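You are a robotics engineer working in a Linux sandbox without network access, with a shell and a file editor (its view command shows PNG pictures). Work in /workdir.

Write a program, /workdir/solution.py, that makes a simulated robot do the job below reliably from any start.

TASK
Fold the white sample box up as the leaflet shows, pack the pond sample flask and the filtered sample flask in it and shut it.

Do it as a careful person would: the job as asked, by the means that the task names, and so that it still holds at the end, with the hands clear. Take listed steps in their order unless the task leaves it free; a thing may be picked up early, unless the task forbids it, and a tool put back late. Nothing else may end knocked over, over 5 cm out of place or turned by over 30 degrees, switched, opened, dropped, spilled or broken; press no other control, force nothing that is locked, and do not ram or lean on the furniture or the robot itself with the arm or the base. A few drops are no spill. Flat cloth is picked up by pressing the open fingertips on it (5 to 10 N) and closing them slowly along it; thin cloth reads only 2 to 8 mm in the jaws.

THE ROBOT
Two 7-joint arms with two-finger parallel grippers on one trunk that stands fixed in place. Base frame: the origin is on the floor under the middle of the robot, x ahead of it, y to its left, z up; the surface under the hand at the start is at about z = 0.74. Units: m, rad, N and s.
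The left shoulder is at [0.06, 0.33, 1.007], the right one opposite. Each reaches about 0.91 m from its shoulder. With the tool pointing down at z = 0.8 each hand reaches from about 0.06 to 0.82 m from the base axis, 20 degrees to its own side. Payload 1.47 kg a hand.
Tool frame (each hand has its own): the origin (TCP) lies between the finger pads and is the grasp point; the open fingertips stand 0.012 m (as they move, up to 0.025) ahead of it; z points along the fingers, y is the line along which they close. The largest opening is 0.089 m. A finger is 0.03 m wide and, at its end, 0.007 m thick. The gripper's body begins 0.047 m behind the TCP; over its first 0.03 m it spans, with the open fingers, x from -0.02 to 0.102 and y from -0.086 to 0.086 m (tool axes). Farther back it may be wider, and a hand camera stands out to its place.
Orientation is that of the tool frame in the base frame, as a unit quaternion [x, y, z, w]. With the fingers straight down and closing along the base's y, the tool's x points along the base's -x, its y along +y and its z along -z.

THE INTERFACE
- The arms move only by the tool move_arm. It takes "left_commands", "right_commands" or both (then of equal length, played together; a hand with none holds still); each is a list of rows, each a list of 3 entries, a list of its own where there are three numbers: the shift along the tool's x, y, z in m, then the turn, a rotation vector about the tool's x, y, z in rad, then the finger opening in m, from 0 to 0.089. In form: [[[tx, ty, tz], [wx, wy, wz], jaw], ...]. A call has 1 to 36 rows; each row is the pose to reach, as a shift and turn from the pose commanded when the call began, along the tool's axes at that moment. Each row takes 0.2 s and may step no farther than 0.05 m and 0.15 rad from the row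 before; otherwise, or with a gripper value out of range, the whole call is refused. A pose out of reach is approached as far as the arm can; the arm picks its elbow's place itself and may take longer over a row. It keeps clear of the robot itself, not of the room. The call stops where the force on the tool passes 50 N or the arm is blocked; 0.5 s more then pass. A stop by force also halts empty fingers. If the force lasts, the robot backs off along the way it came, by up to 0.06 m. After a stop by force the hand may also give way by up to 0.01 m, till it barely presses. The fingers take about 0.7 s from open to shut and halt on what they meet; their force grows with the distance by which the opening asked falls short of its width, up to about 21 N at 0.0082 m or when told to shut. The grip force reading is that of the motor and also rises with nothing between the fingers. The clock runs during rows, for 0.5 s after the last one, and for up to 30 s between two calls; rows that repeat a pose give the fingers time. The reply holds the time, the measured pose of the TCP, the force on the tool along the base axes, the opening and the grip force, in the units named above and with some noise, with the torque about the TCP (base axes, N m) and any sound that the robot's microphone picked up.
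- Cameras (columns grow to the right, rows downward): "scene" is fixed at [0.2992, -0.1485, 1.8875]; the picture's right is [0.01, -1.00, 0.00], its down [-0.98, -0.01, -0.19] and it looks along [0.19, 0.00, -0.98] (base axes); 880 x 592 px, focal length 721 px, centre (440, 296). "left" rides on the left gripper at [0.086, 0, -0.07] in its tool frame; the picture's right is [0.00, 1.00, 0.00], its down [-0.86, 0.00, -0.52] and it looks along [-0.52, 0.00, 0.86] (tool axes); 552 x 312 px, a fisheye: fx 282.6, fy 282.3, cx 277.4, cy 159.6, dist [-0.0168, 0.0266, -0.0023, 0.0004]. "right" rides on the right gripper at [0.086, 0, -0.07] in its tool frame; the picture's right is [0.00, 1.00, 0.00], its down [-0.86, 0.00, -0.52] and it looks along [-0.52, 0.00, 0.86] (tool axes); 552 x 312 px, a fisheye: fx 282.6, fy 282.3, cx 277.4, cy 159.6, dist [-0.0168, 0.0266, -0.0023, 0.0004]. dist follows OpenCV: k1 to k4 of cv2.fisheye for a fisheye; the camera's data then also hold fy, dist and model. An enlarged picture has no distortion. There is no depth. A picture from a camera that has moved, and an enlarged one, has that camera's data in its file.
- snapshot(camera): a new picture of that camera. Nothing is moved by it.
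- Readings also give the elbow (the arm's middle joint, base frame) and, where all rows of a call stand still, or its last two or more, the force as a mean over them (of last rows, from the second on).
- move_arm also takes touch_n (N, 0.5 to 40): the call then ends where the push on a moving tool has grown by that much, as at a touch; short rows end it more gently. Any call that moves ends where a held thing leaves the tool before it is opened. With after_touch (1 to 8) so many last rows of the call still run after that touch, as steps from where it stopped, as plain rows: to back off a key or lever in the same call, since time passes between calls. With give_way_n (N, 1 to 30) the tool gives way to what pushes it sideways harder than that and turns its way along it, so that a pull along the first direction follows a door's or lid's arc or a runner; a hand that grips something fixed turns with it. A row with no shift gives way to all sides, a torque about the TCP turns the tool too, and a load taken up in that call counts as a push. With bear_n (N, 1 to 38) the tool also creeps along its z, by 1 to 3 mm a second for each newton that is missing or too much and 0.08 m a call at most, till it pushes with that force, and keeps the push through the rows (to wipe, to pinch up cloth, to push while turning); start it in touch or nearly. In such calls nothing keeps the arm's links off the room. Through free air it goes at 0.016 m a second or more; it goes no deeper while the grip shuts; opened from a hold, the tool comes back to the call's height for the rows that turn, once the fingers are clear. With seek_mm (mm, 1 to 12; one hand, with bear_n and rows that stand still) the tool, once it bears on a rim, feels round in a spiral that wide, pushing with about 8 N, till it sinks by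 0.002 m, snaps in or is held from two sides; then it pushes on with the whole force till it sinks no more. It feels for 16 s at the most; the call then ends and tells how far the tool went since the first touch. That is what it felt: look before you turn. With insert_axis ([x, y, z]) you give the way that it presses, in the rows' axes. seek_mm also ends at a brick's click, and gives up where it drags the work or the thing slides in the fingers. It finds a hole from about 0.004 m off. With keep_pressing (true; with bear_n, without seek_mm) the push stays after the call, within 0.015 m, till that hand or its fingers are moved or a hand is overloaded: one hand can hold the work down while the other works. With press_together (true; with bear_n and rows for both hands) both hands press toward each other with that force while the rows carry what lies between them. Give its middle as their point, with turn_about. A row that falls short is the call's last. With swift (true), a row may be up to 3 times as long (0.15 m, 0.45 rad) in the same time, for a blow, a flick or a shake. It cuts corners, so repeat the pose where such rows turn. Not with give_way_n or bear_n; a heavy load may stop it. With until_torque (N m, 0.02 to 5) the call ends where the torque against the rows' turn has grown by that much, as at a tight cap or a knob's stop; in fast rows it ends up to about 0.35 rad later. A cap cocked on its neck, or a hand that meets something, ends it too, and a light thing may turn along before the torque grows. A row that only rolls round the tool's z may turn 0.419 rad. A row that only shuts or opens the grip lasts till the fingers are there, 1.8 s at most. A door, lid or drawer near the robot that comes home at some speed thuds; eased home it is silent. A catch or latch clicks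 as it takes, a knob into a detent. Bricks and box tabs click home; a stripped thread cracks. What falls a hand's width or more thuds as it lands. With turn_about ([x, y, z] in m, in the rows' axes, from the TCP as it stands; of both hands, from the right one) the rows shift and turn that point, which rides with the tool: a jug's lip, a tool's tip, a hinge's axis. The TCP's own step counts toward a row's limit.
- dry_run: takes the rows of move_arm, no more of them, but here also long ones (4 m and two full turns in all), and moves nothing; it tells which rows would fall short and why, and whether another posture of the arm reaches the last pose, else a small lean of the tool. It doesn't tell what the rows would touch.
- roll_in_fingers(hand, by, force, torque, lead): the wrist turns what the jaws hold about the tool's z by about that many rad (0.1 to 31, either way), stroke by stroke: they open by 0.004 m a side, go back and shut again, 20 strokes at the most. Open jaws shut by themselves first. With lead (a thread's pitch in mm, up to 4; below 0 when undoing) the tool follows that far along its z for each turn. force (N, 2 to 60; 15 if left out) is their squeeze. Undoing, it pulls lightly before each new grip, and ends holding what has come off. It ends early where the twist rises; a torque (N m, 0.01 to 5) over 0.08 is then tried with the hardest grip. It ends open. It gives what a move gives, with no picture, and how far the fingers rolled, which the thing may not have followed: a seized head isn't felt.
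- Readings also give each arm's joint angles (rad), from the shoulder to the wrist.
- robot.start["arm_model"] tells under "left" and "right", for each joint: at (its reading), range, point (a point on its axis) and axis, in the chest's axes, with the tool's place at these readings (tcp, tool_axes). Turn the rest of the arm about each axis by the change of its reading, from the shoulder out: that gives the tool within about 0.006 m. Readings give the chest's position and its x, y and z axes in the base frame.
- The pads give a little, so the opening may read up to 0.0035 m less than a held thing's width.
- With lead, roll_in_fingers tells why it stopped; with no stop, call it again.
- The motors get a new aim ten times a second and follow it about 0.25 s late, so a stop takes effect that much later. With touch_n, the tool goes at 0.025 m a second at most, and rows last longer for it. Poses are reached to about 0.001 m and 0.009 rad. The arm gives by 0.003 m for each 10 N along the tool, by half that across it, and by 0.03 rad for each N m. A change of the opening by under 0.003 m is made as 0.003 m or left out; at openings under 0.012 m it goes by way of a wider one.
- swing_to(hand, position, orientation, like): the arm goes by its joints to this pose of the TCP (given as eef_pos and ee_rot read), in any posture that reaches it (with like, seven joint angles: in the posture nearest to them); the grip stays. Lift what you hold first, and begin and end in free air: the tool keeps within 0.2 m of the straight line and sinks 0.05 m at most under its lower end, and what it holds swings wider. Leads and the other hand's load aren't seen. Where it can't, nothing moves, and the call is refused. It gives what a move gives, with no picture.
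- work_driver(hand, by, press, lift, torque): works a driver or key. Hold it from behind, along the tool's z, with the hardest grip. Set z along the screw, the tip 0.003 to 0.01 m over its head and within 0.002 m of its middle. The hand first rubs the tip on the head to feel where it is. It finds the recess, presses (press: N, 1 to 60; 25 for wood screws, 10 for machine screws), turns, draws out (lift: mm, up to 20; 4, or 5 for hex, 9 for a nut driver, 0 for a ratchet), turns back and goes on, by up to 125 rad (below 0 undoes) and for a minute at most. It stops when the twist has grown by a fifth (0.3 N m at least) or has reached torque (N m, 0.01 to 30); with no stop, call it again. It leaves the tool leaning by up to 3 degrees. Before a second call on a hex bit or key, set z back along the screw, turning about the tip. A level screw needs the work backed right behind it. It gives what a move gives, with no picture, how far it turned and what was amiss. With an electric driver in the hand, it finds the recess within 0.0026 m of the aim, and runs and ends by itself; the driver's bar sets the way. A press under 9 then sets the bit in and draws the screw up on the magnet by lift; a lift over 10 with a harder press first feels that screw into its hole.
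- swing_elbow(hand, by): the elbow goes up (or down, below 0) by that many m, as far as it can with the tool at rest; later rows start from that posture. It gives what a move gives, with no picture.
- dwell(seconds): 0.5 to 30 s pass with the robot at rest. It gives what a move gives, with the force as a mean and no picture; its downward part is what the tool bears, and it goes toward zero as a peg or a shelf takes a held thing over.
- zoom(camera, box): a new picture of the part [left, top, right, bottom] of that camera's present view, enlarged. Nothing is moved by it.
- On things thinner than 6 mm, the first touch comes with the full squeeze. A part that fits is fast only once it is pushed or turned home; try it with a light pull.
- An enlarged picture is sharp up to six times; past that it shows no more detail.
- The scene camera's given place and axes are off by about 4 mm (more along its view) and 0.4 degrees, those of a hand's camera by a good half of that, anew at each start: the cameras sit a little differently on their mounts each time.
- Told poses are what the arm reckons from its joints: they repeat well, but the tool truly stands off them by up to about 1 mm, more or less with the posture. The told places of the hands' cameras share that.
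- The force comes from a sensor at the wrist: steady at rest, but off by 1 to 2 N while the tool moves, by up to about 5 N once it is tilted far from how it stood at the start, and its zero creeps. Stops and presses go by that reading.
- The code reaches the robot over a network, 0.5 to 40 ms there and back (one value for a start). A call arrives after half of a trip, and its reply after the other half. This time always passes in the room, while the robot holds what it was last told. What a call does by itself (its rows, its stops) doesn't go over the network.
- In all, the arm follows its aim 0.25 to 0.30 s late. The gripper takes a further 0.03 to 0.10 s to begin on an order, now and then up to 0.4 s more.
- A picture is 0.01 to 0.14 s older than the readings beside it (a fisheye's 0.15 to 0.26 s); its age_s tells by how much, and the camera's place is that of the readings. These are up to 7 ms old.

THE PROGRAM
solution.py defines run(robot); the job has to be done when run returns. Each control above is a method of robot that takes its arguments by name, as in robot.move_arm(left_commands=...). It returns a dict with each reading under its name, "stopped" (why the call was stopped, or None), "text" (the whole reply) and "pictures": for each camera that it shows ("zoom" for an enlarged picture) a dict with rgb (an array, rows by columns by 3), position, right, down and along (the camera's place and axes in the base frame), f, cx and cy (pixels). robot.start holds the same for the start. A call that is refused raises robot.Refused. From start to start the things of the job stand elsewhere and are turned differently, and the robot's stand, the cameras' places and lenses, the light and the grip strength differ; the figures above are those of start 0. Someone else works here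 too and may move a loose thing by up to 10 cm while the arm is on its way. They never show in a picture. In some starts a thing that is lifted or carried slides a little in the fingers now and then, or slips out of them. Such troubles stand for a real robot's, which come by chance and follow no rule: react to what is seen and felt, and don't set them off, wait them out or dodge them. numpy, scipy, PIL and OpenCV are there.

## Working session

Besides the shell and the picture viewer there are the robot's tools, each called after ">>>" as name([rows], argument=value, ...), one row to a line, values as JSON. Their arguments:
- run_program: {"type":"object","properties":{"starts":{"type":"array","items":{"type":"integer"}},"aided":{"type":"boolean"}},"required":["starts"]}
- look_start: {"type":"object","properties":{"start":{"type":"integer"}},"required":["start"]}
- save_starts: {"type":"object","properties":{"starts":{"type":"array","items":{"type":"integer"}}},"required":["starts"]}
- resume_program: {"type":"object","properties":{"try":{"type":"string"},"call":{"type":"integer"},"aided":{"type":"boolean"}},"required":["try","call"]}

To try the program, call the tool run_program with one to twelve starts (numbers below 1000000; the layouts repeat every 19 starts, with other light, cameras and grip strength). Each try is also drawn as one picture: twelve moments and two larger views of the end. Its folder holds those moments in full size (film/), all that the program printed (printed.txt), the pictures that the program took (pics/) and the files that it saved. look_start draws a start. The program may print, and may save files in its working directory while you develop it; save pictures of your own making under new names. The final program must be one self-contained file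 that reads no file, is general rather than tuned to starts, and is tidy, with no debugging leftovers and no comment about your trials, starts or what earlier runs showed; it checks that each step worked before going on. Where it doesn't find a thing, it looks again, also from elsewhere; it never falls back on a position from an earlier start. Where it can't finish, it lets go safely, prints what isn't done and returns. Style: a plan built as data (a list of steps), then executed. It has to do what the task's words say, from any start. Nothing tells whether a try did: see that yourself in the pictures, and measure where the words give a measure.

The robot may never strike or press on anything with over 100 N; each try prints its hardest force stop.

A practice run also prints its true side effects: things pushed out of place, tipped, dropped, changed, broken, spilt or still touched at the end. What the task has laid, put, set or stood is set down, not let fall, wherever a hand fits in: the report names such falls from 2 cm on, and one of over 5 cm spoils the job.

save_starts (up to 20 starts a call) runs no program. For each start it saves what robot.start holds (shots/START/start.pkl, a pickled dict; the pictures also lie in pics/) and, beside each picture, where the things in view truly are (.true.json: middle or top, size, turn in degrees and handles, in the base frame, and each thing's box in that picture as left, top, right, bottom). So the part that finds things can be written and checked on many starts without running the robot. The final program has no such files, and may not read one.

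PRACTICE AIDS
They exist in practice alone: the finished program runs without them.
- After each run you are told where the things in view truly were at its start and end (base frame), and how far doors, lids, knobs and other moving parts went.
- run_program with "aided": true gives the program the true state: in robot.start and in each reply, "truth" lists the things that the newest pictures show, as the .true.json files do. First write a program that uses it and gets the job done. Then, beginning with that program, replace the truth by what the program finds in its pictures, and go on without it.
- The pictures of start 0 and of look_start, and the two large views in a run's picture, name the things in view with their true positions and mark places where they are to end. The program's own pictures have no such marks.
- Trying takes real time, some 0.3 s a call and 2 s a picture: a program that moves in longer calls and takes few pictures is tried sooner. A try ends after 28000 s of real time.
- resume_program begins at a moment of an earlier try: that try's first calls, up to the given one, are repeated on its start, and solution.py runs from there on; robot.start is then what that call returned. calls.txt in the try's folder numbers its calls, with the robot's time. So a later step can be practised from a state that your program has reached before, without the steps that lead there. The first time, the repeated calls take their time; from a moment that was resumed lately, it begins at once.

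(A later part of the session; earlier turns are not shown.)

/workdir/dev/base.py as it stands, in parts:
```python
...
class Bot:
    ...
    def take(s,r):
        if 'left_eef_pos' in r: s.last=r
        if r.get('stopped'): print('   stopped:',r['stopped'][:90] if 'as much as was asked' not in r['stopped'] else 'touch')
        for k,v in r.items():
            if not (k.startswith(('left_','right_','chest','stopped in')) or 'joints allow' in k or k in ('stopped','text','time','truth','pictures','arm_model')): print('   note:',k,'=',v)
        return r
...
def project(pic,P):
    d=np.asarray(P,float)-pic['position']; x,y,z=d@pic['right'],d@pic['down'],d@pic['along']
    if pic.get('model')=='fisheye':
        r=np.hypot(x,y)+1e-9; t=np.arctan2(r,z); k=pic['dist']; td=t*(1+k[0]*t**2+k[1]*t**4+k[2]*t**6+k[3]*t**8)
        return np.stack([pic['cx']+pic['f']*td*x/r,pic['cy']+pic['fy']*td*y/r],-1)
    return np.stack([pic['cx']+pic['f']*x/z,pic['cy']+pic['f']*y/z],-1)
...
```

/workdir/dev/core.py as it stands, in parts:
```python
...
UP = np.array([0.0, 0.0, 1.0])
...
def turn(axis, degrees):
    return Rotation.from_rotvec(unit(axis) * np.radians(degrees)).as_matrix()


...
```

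```bash
cd /workdir && cat dev/mont.py dev/clear.py; ls shots/1 shots/1/pics; python3 dev/mont.py /tmp/m.png 4 0.55 - $(for i in $(seq 0 18); do echo shots/$i/pics/*scene.png; done); python3 - <<'E'
import json,glob
t=json.load(open(glob.glob('/workdir/shots/1/pics/*scene.true.json')[0]))
print(t.keys())
for x in t['things']: print(x)
E
```

```text
import sys,glob
from PIL import Image
# mont.py out cols scale crop(l,t,r,b or -) files...
out,cols,sc,crop=sys.argv[1],int(sys.argv[2]),float(sys.argv[3]),sys.argv[4]
ims=[Image.open(f).convert('RGB') for f in sys.argv[5:]]
if crop!='-': ims=[i.crop(tuple(map(int,crop.split(',')))) for i in ims]
ims=[i.resize((int(i.width*sc),int(i.height*sc)),Image.LANCZOS) for i in ims]
w,h=max(i.width for i in ims),max(i.height for i in ims)
M=Image.new('RGB',(w*cols,h*((len(ims)+cols-1)//cols)))
for k,i in enumerate(ims): M.paste(i,(k%cols*w,k//cols*h))
M.save(out)
exec(open('/workdir/dev/core.py').read()); exec(open('/workdir/dev/job.py').read()); exec(open('/workdir/dev/dbg.py').read())
box=Frame((.5,-.04),180,.74)
def d(a,b): return round(cKDTree(hand_points(a)).query(hand_points(b))[0].min()*1000)
def tray():
    P=[_boxpts([-.088,-.073,0],[.088,-.063,.062],.004),_boxpts([.085,-.07,0],[.088,.07,.062],.004),_boxpts([-.088,-.07,0],[-.085,.07,.062],.004),_boxpts([-.088,.066,0],[.088,.073,.06],.004)]
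    return np.array([box.at(*p) for p in np.vstack(P)])
T=cKDTree(tray())
def dt(a): return round(T.query(hand_points(a))[0].min()*1000)
def tip(x,y,z,cam,lean,toward=None,jaw=0): return fingertip(box.at(x,y,z),box.attitude(cam,lean),None if toward is None else box.along(*toward),jaw)

def rch(hand,p):
    S=np.array([.06,.33*SIDE[hand],1.007]); W=p[0]-.247*p[1][:,2]-S; z=p[1][:,2]; ax=W@z
    return round((.645-np.hypot(np.linalg.norm(W-ax*z)-.076,ax))*1000)
def sweep(emin):
    P=[]
    for e in np.arange(emin,95,2):
      for phi in (60,66,74):
        H=np.array([.0715,.0607]); u=np.array([-cos(e),sin(e)]); f=np.array([-cos(e-phi),sin(e-phi)]); n=np.array([-sin(e),-cos(e)])
        for dd in np.linspace(0,.0514,8):
            for x in np.linspace(-1,1,25): P.append([x*(.0775-.23*dd),*(H+.1329*u+dd*f)])
        for s_ in np.linspace(0,.133,20):
            for x in np.linspace(-.0835,.0835,25): P.append([x,*(H+s_*u)])
        for s_,d_ in((.063,.0515),(.085,.0515),(.107,.0515),(.116,.025)): P+=[[x,*(H+s_*u+d_*n)] for x in(-.085,.085)]
    return cKDTree(np.array([box.at(*p) for p in P]))
shots/1:
pics
start.pkl

shots/1/pics:
000_left.json
000_left.png
000_left.true.json
000_right.json
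000_right.png
000_right.true.json
000_scene.json
000_scene.png
000_scene.true.json
dict_keys(['time_s', 'things'])
{'name': 'white sample box', 'centre': [0.579, -0.029, 0.741], 'size': [0.173, 0.143, 0.003], 'yaw': 144.0, 'tilt': 0, 'foot_top_z': [0.74, 0.743], 'box': [394, 243, 486, 344]}
{'name': 'pond sample flask', 'centre': [0.485, 0.226, 0.749], 'size': [0.081, 0.038, 0.018], 'yaw': 130.0, 'tilt': 0, 'foot_top_z': [0.74, 0.758], 'box': [354, 401, 382, 452]}
{'name': 'white sample box inside', 'top': [0.578, -0.03, 0.743], 'size': [0.146, 0.106], 'yaw': 144.0}
{'name': 'filtered sample flask', 'centre': [0.749, 0.177, 0.749], 'size': [0.081, 0.038, 0.018], 'yaw': -43.0, 'tilt': 0, 'foot_top_z': [0.74, 0.758], 'box': [277, 277, 301, 322]}
{'name': 'white sample box lid', 'centre': [0.464, -0.189, 0.741], 'moves': 'turns', 'axis': [-0.81, 0.58, 0.0], 'pivot': [0.503, -0.135, 0.741], 'now': -0.0, 'shut_open': [90.0, 0.0], 'box': [504, 238, 593, 327]}
{'name': 'white sample box right lid wing', 'centre': [0.377, -0.131, 0.741], 'handles': [[0.352, -0.131, 0.741]], 'moves': 'turns', 'axis': [0.58, 0.81, 0.0], 'pivot': [0.397, -0.142, 0.741], 'now': 0.0, 'shut_open': [90.0, 0.0], 'box': [522, 317, 589, 350]}
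{'name': 'white sample box back wall', 'centre': [0.52, -0.111, 0.741], 'moves': 'turns', 'axis': [-0.81, 0.58, 0.0], 'pivot': [0.537, -0.087, 0.741], 'now': -0.0, 'shut_open': [90.0, 0.0], 'box': [472, 239, 520, 333]}
{'name': 'white sample box right back ear', 'centre': [0.428, -0.041, 0.741], 'handles': [[0.418, -0.061, 0.741]], 'moves': 'turns', 'axis': [-0.81, 0.58, 0.0], 'pivot': [0.444, -0.016, 0.741], 'now': 0.0, 'shut_open': [90.0, 0.0], 'box': [484, 331, 522, 365]}
{'name': 'white sample box lid flap', 'centre': [0.411, -0.263, 0.741], 'handles': [[0.401, -0.278, 0.741]], 'moves': 'turns', 'axis': [-0.81, 0.58, 0.0], 'pivot': [0.426, -0.243, 0.741], 'now': -0.0, 'shut_open': [90.0, 0.0], 'box': [578, 236, 619, 314]}
{'name': 'white sample box left lid wing', 'centre': [0.547, -0.252, 0.741], 'handles': [[0.555, -0.276, 0.741]], 'moves': 'turns', 'axis': [-0.58, -0.81, 0.0], 'pivot': [0.531, -0.237, 0.741], 'now': 0.0, 'shut_open': [90.0, 0.0], 'box': [507, 216, 534, 241]}
{'name': 'white sample box right side', 'centre': [0.484, 0.039, 0.741], 'moves': 'turns', 'axis': [0.58, 0.81, 0.0], 'pivot': [0.508, 0.022, 0.741], 'now': -0.0, 'shut_open': [90.0, 0.0], 'box': [407, 333, 490, 376]}
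{'name': 'white sample box left back ear', 'centre': [0.616, -0.175, 0.741], 'handles': [[0.594, -0.187, 0.741]], 'moves': 'turns', 'axis': [-0.81, 0.58, 0.0], 'pivot': [0.634, -0.152, 0.741], 'now': 0.0, 'shut_open': [90.0, 0.0], 'box': [465, 213, 502, 242]}
{'name': 'white sample box left side', 'centre': [0.673, -0.096, 0.741], 'moves': 'turns', 'axis': [-0.58, -0.81, 0.0], 'pivot': [0.649, -0.079, 0.741], 'now': -0.0, 'shut_open': [90.0, 0.0], 'box': [392, 214, 470, 253]}
{'name': 'white sample box front wall', 'centre': [0.638, 0.054, 0.741], 'moves': 'turns', 'axis': [0.81, -0.58, 0.0], 'pivot': [0.62, 0.03, 0.741], 'now': -0.0, 'shut_open': [90.0, 0.0], 'box': [361, 252, 405, 349]}
{'name': 'white sample box right front ear', 'centre': [0.541, 0.118, 0.741], 'handles': [[0.558, 0.134, 0.741]], 'moves': 'turns', 'axis': [0.81, -0.58, 0.0], 'pivot': [0.523, 0.095, 0.741], 'now': -0.0, 'shut_open': [90.0, 0.0], 'box': [373, 345, 411, 378]}
{'name': 'white sample box wall top', 'centre': [0.657, 0.081, 0.741], 'moves': 'turns', 'axis': [0.81, -0.58, 0.0], 'pivot': [0.655, 0.078, 0.741], 'now': -0.0, 'shut_open': [90.0, 0.0], 'box': [358, 258, 371, 347]}
```

View /tmp/m.png

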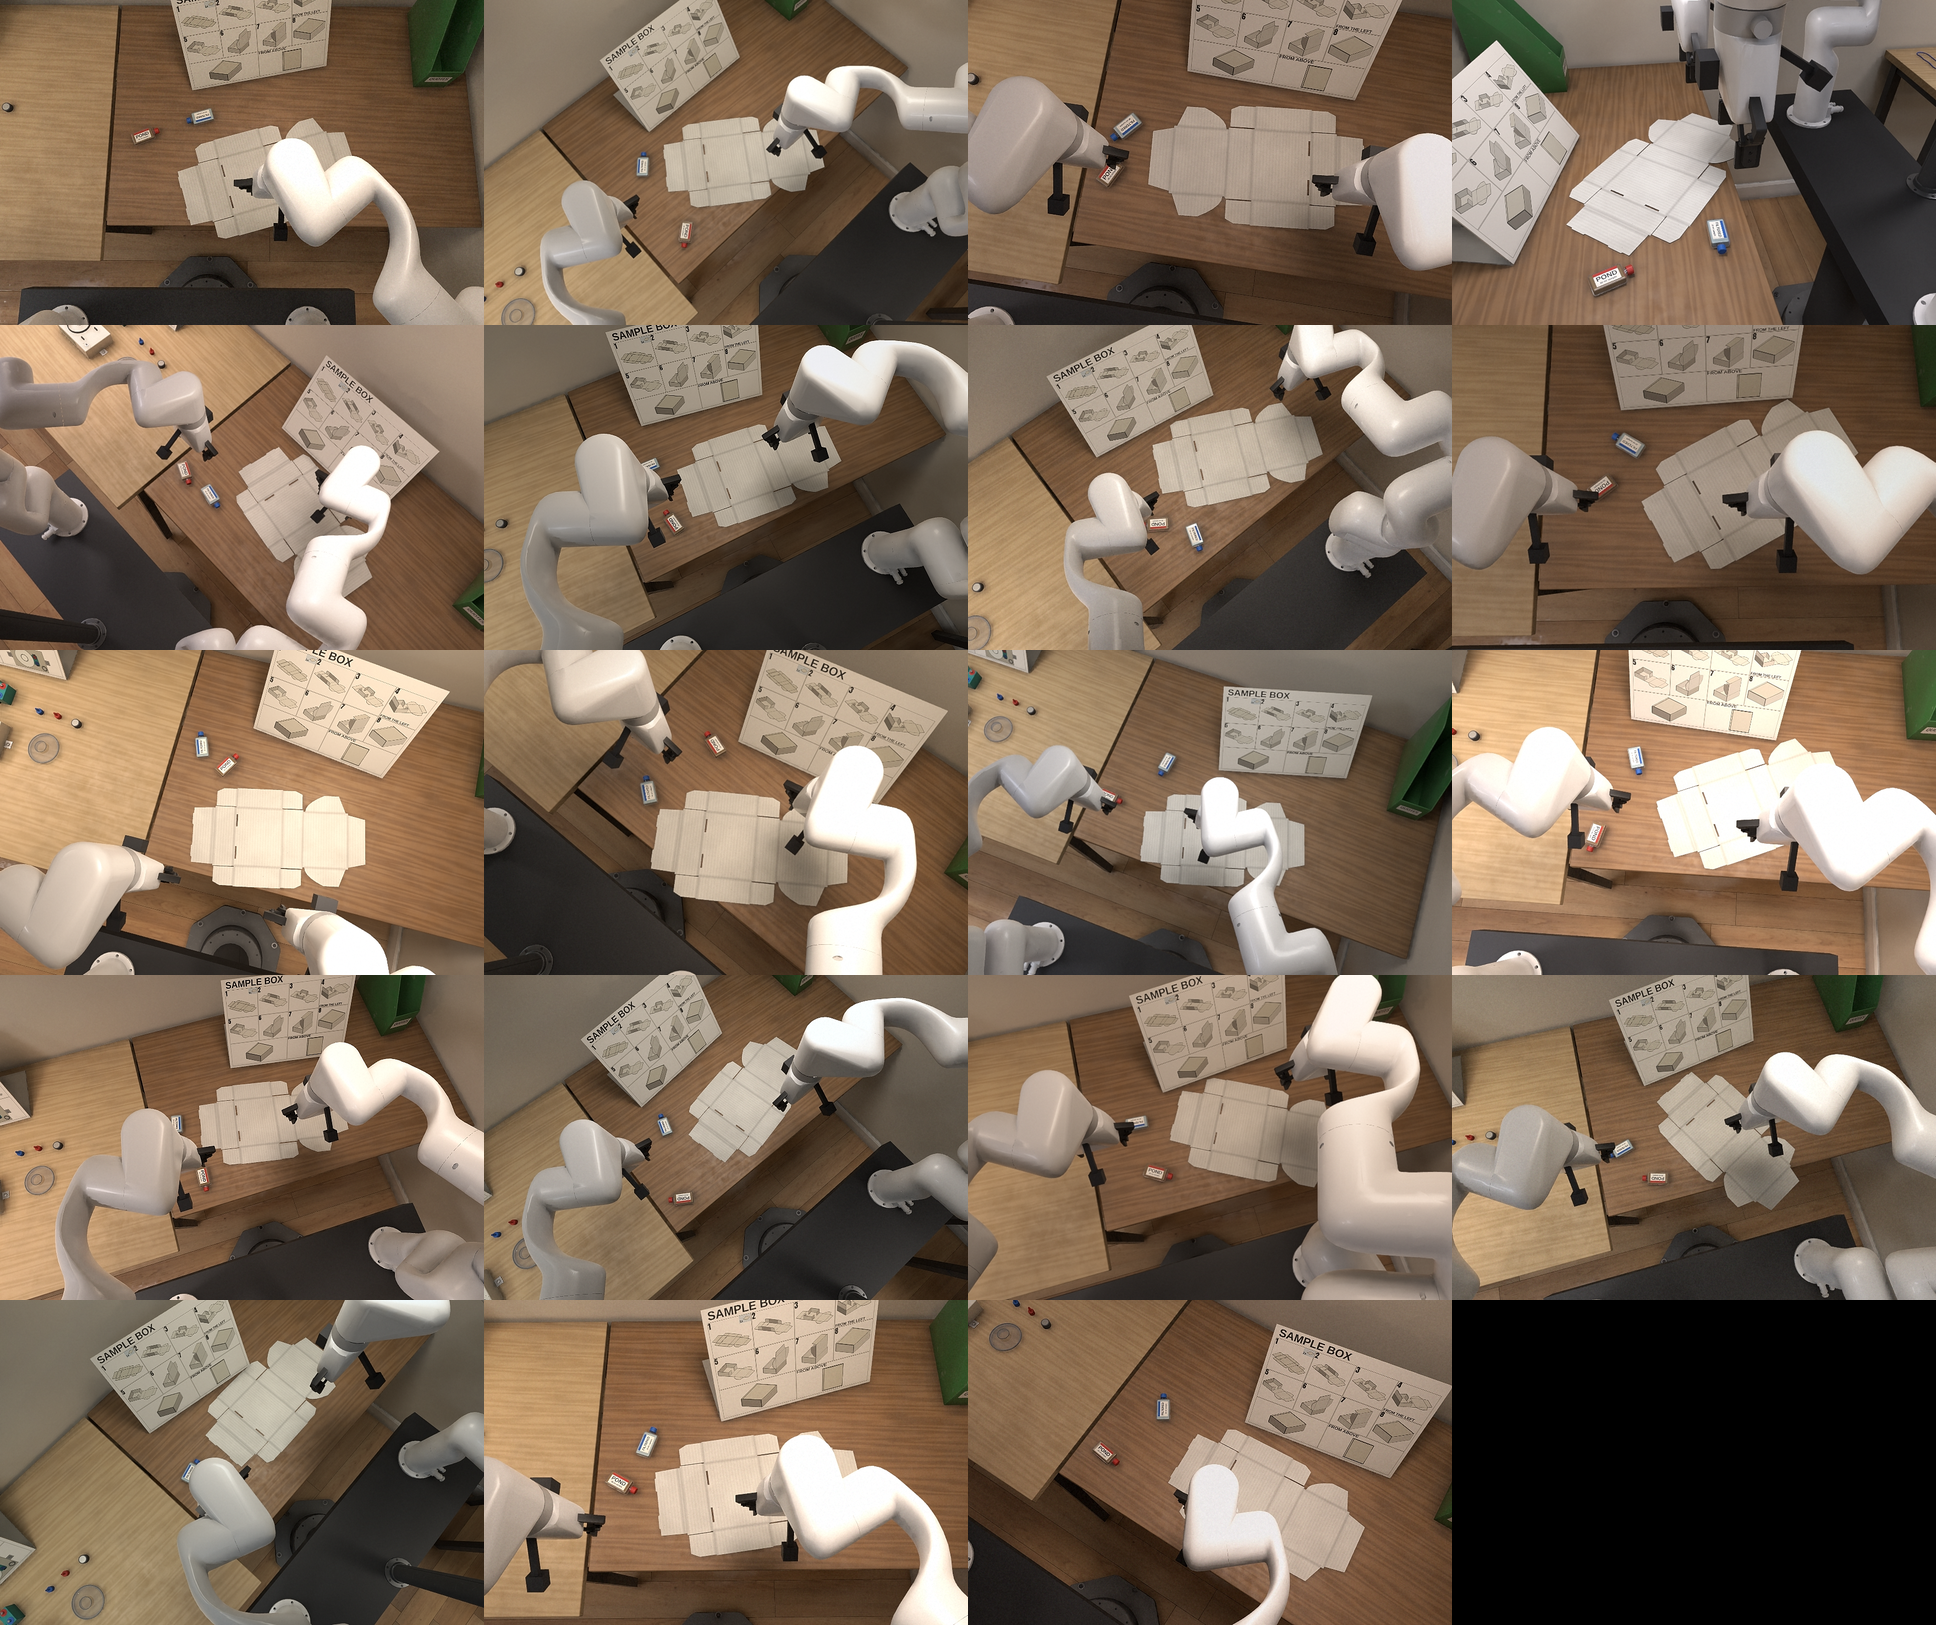

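```bash
cd /workdir && cat > dev/v3.py <<'E'
exec(open('/workdir/dev/base.py').read())
import glob
out=[]
for s in range(19):
    st=pickle.load(open(f'/workdir/shots/{s}/start.pkl','rb'))
    T={t['name']:t for t in json.load(open(f'/workdir/shots/{s}/pics/000_scene.true.json'))['things']}
    for c in ('left','right'):
        for t in json.load(open(f'/workdir/shots/{s}/pics/000_{c}.true.json'))['things']: T.setdefault(t['name'],t)
    res=.004
    xs=np.arange(1.05,.1,-res); ys=np.arange(.55,-.85,-res)
    X,Y=np.meshgrid(xs,ys,indexing='ij'); P=np.stack([X,Y,0*X+.74],-1)
    pic=st['pictures']['scene']; uv=project(pic,P).astype(np.float32)
    im=cv2.remap(cv2.GaussianBlur(pic['rgb'],(0,0),.8),uv[...,0],uv[...,1],cv2.INTER_LINEAR)
    px=lambda x,y:(int((.55-y)/res),int((1.05-x)/res))
    for x in np.arange(.2,1.01,.1):
        for y in np.arange(-.8,.51,.1): cv2.circle(im,px(x,y),1,(0,255,255) if abs(y)<1e-6 or abs(x-.5)<1e-6 else (0,0,0),-1)
    cv2.putText(im,str(s),(5,20),0,.7,(255,255,0),2)
    for n in ('pond sample flask','filtered sample flask'):
        if n in T: cv2.circle(im,px(*T[n]['centre'][:2]),12,(255,0,0) if 'pond' in n else (0,0,255),1)
    b=T['white sample box']
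    print(s,b['centre'],b['yaw'],[(T[n]['centre'][:2],T[n]['yaw']) for n in ('pond sample flask','filtered sample flask') if n in T],[ (k,v['centre']) for k,v in T.items() if 'sample box' not in k and 'flask' not in k and 'centre' in v][:3])
    out.append(im)
out.append(0*im)
cv2.imwrite('/tmp/m.png',np.vstack([np.hstack(out[i:i+5]) for i in range(0,20,5)])[...,::-1])
E
python3 dev/v3.py
```

```text
0 [0.472, -0.168, 0.741] -164.0 [([0.606, 0.139], -68.0), ([0.662, -0.021], 106.0)] []
1 [0.579, -0.029, 0.741] 144.0 [([0.485, 0.226], 130.0), ([0.749, 0.177], -43.0)] []
2 [0.54, -0.271, 0.741] 5.0 [([0.468, 0.127], -26.0), ([0.574, 0.115], 139.0)] []
3 [0.537, -0.103, 0.741] 142.0 [([0.625, 0.149], -161.0), ([0.412, 0.081], 90.0)] []
4 [0.599, -0.134, 0.741] 170.0 [([0.425, 0.187], -114.0), ([0.431, 0.067], -102.0)] [('box leaflet', [0.862, -0.125, 0.873])]
5 [0.465, -0.067, 0.741] 173.0 [([0.419, 0.195], 11.0), ([0.614, 0.2], 89.0)] []
6 [0.519, -0.224, 0.741] 154.0 [([0.468, 0.059], 55.0), ([0.364, -0.008], 162.0)] []
7 [0.51, -0.201, 0.741] -152.0 [([0.517, 0.107], 128.0), ([0.629, 0.042], 58.0)] []
8 [0.537, 0.027, 0.741] -168.0 [([0.729, 0.17], -31.0), ([0.769, 0.263], 21.0)] []
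9 [0.422, -0.188, 0.741] -147.0 [([0.624, 0.024], 70.0), ([0.406, 0.077], 51.0)] []
10 [0.524, -0.006, 0.741] -163.0 [([0.548, 0.328], -94.0), ([0.714, 0.202], 174.0)] []
11 [0.531, -0.184, 0.741] -158.0 [([0.422, 0.18], 166.0), ([0.645, 0.091], -164.0)] []
12 [0.579, -0.062, 0.741] 170.0 [([0.435, 0.165], 178.0), ([0.638, 0.207], 169.0)] []
13 [0.59, -0.145, 0.741] -167.0 [([0.466, 0.214], 58.0), ([0.707, 0.106], -17.0)] []
14 [0.482, -0.246, 0.741] 153.0 [([0.409, 0.017], -120.0), ([0.572, 0.055], 87.0)] []
15 [0.538, -0.154, 0.741] 119.0 [([0.417, 0.073], 74.0), ([0.535, 0.161], 107.0)] []
16 [0.556, -0.119, 0.741] 180.0 [([0.41, 0.19], -91.0), ([0.585, 0.193], -75.0)] []
17 [0.529, -0.062, 0.741] -172.0 [([0.551, 0.222], -119.0), ([0.663, 0.162], -19.0)] []
18 [0.616, -0.218, 0.741] -177.0 [([0.501, 0.155], -98.0), ([0.7, 0.105], 33.0)] []
```

View /tmp/m.png

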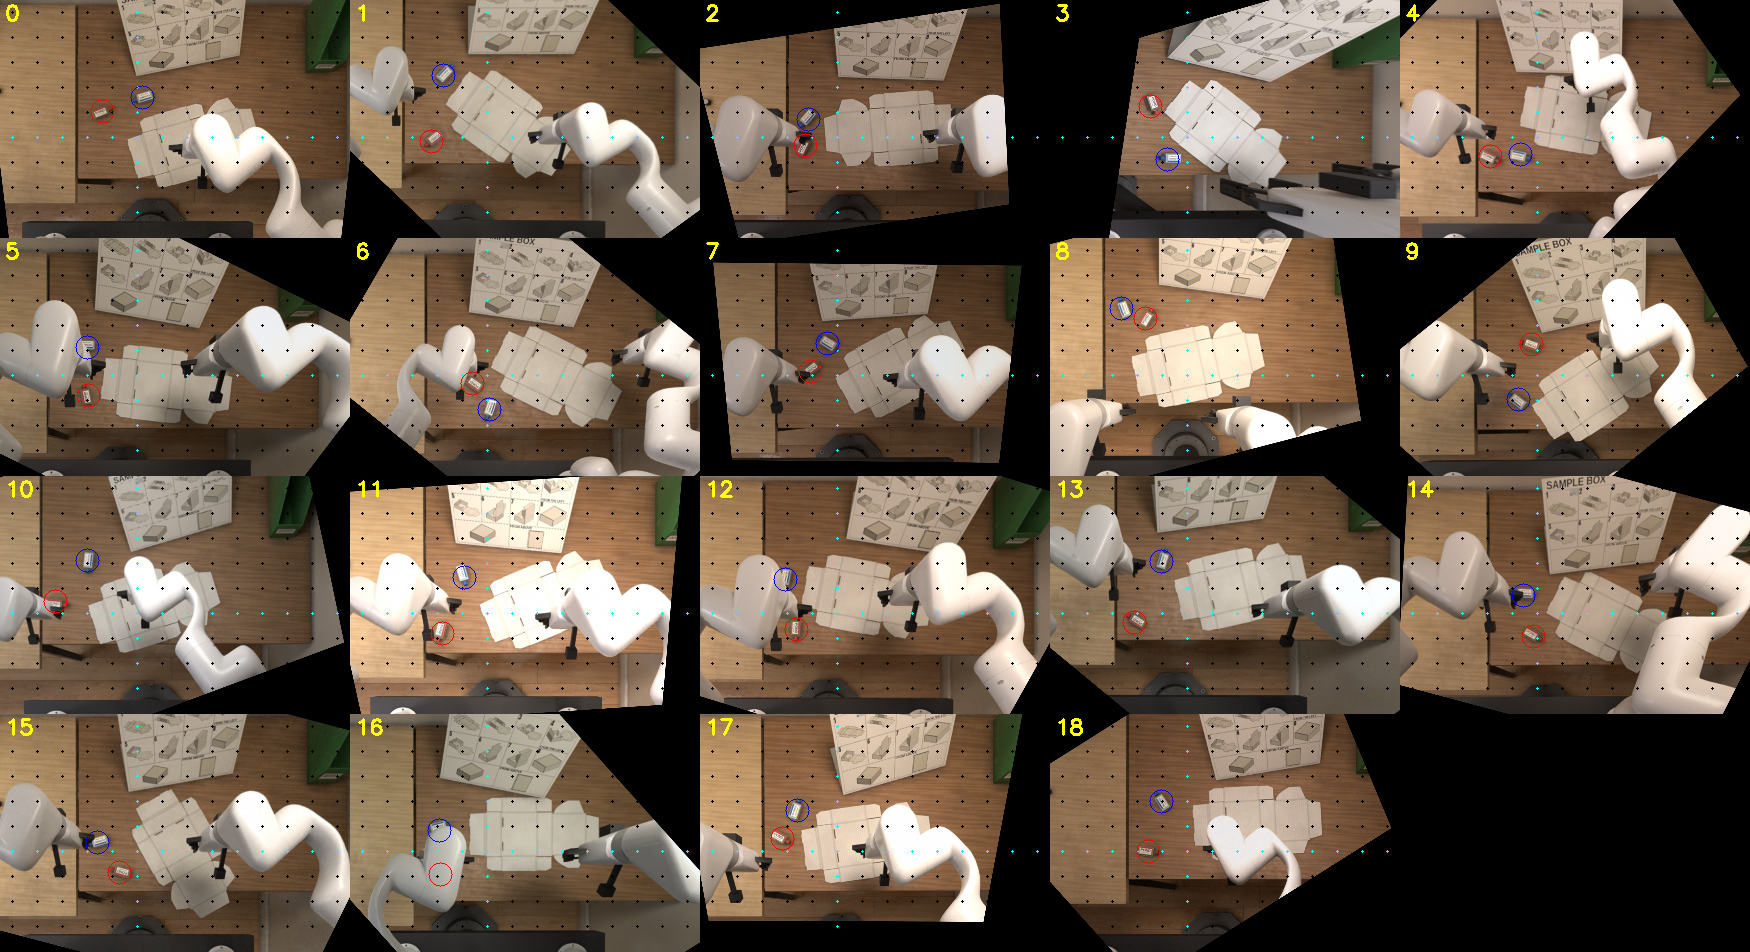

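```bash
cd /workdir && mkdir -p old && cp dev/core.py dev/job.py dev/dbg.py old/ && cat > dev/model.py <<'E'


def mirrored(corners, x=1, y=1):
    return [(a * x, b * y) for a, b in corners]


def symmetric(corners):
    """The whole outline, from its half on the X > 0 side."""
    return corners + mirrored(corners, x=-1)[::-1]


CARD = 0.003
EAR = [(0.0895, 0.068), (0.0895, 0.1283), (0.1345, 0.1283), (0.1445, 0.109), (0.1445, 0.068)]
WING = [(0.082, 0.1375), (0.0925, 0.139), (0.102, 0.145), (0.113, 0.158), (0.124, 0.175), (0.1335, 0.1935),
        (0.1335, 0.2375), (0.082, 0.257)]
SIDES = {"near": 1, "far": -1}
ENDS = {"front": -1, "back": 1}

# The flat blank in its own axes. Each panel: (parent, outward direction, place of its crease along that, outline).
PANELS = {
    "floor": (None, None, None, symmetric([(0.0865, -0.0715), (0.0865, 0.0715)])),
    "front wall": ("floor", (0, -1), 0.0715, symmetric([(0.088, -0.0715), (0.088, -0.1305)])),
    "wall top": ("front wall", (0, -1), 0.1305, symmetric([(0.0845, -0.1305), (0.0845, -0.1374)])),
    "inner wall": ("wall top", (0, -1), 0.1374, symmetric(
        [(0.0845, -0.1374), (0.081, -0.195), (0.064, -0.195), (0.064, -0.198), (0.031, -0.198), (0.031, -0.195)])),
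    "back wall": ("floor", (0, 1), 0.0715, symmetric([(0.087, 0.0715), (0.087, 0.1307)])),
    "lid": ("back wall", (0, 1), 0.1307, symmetric([(0.083, 0.1307), (0.083, 0.2636)])),
    "flap": ("lid", (0, 1), 0.2636, symmetric([(0.0775, 0.2636), (0.0657, 0.315)])),
    **{f"{side} side": ("floor", (x, 0), 0.0865, mirrored([(0.0865, -0.069), (0.146, -0.069), (0.146, 0.069), (0.0865, 0.069)], x))
       for side, x in SIDES.items()},
    **{f"{side} {end} ear": (f"{side} side", (0, y), 0.068, mirrored(EAR, x, y)) for side, x in SIDES.items() for end, y in ENDS.items()},
    **{f"{side} wing": ("lid", (x, 0), 0.082, mirrored(WING, x)) for side, x in SIDES.items()},
}
MIDDLE = 0.0585


class Box:
    """The box's place and folds. Its axes: X toward the near side, Y toward the lid, Z up from the table."""

    def __init__(self, origin, yaw, folds=None):
        self.origin = np.array(origin, float)
        self.yaw = yaw
        self.axes = turn(UP, yaw)
        self.folds = dict(folds or {name: 0.0 for name in PANELS if name != "floor"})

    def at(self, x, y, z):
        return self.origin + self.along(x, y, z)

    def along(self, x, y, z=0.0):
        return self.axes @ np.array([x, y, z], float)

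    def local(self, point):
        return (np.asarray(point) - self.origin) @ self.axes

    def attitude(self, camera, lean=(0.0, 0.0)):
        side = self.along(*camera)
        return attitude(np.degrees(np.arctan2(side[1], side[0])), self.along(*lean)[:2])

    def frames(self):
        """For each panel the rotation and shift that take it from the flat blank to its place."""
        frames = {"floor": (self.axes, self.origin)}
        for name, fold in self.folds.items():
            parent, out, crease, _ = PANELS[name]
            pivot = np.array([out[0] * crease, out[1] * crease, CARD / 2])
            rot, shift = frames[parent]
            bend = turn((out[1], -out[0], 0), fold)
            frames[name] = rot @ bend, shift + rot @ (pivot - bend @ pivot)
        return frames

    def corners(self):
        return np.vstack([np.c_[PANELS[name][3]] @ rot[:, :2].T + shift for name, (rot, shift) in self.frames().items()])
E
python3 - <<'E'
import json
for s in (0,3,8,9):
    for c in ('left','right'):
        print(s,c,json.load(open(f'/workdir/shots/{s}/pics/000_{c}.json')))
        break
E
python3 dev/mont.py /tmp/m.png 4 0.8 - $(for i in 1 3 9 11 14 16; do echo shots/$i/pics/*left.png shots/$i/pics/*right.png; done)
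```

```text
0 left {'position': [0.3039, 0.5578, 1.1231], 'right': [-0.0007, 1.0, -0.0], 'down': [0.856, 0.0006, 0.5171], 'along': [0.5171, 0.0003, -0.856], 'f': 282.6, 'cx': 277.4, 'cy': 159.6, 'fy': 282.3, 'dist': [-0.0168, 0.0266, -0.0023, 0.0004], 'model': 'fisheye', 'age_s': 0.201}
3 left {'position': [0.3379, 0.1864, 1.1429], 'right': [-0.0007, 1.0, 0.0001], 'down': [0.8563, 0.0006, 0.5164], 'along': [0.5164, 0.0005, -0.8563], 'f': 282.6, 'cx': 277.4, 'cy': 159.6, 'fy': 282.3, 'dist': [-0.0168, 0.0266, -0.0023, 0.0004], 'model': 'fisheye', 'age_s': 0.197}
8 left {'position': [0.3112, 0.2387, 1.1206], 'right': [-0.0012, 1.0, 0.0001], 'down': [0.8556, 0.001, 0.5176], 'along': [0.5176, 0.0006, -0.8556], 'f': 282.6, 'cx': 277.4, 'cy': 159.6, 'fy': 282.3, 'dist': [-0.0168, 0.0266, -0.0023, 0.0004], 'model': 'fisheye', 'age_s': 0.191}
9 left {'position': [0.3741, 0.0513, 1.0601], 'right': [-0.0007, 1.0, -0.0009], 'down': [0.8564, 0.0011, 0.5162], 'along': [0.5162, -0.0004, -0.8564], 'f': 282.6, 'cx': 277.4, 'cy': 159.6, 'fy': 282.3, 'dist': [-0.0168, 0.0266, -0.0023, 0.0004], 'model': 'fisheye', 'age_s': 0.252}
```

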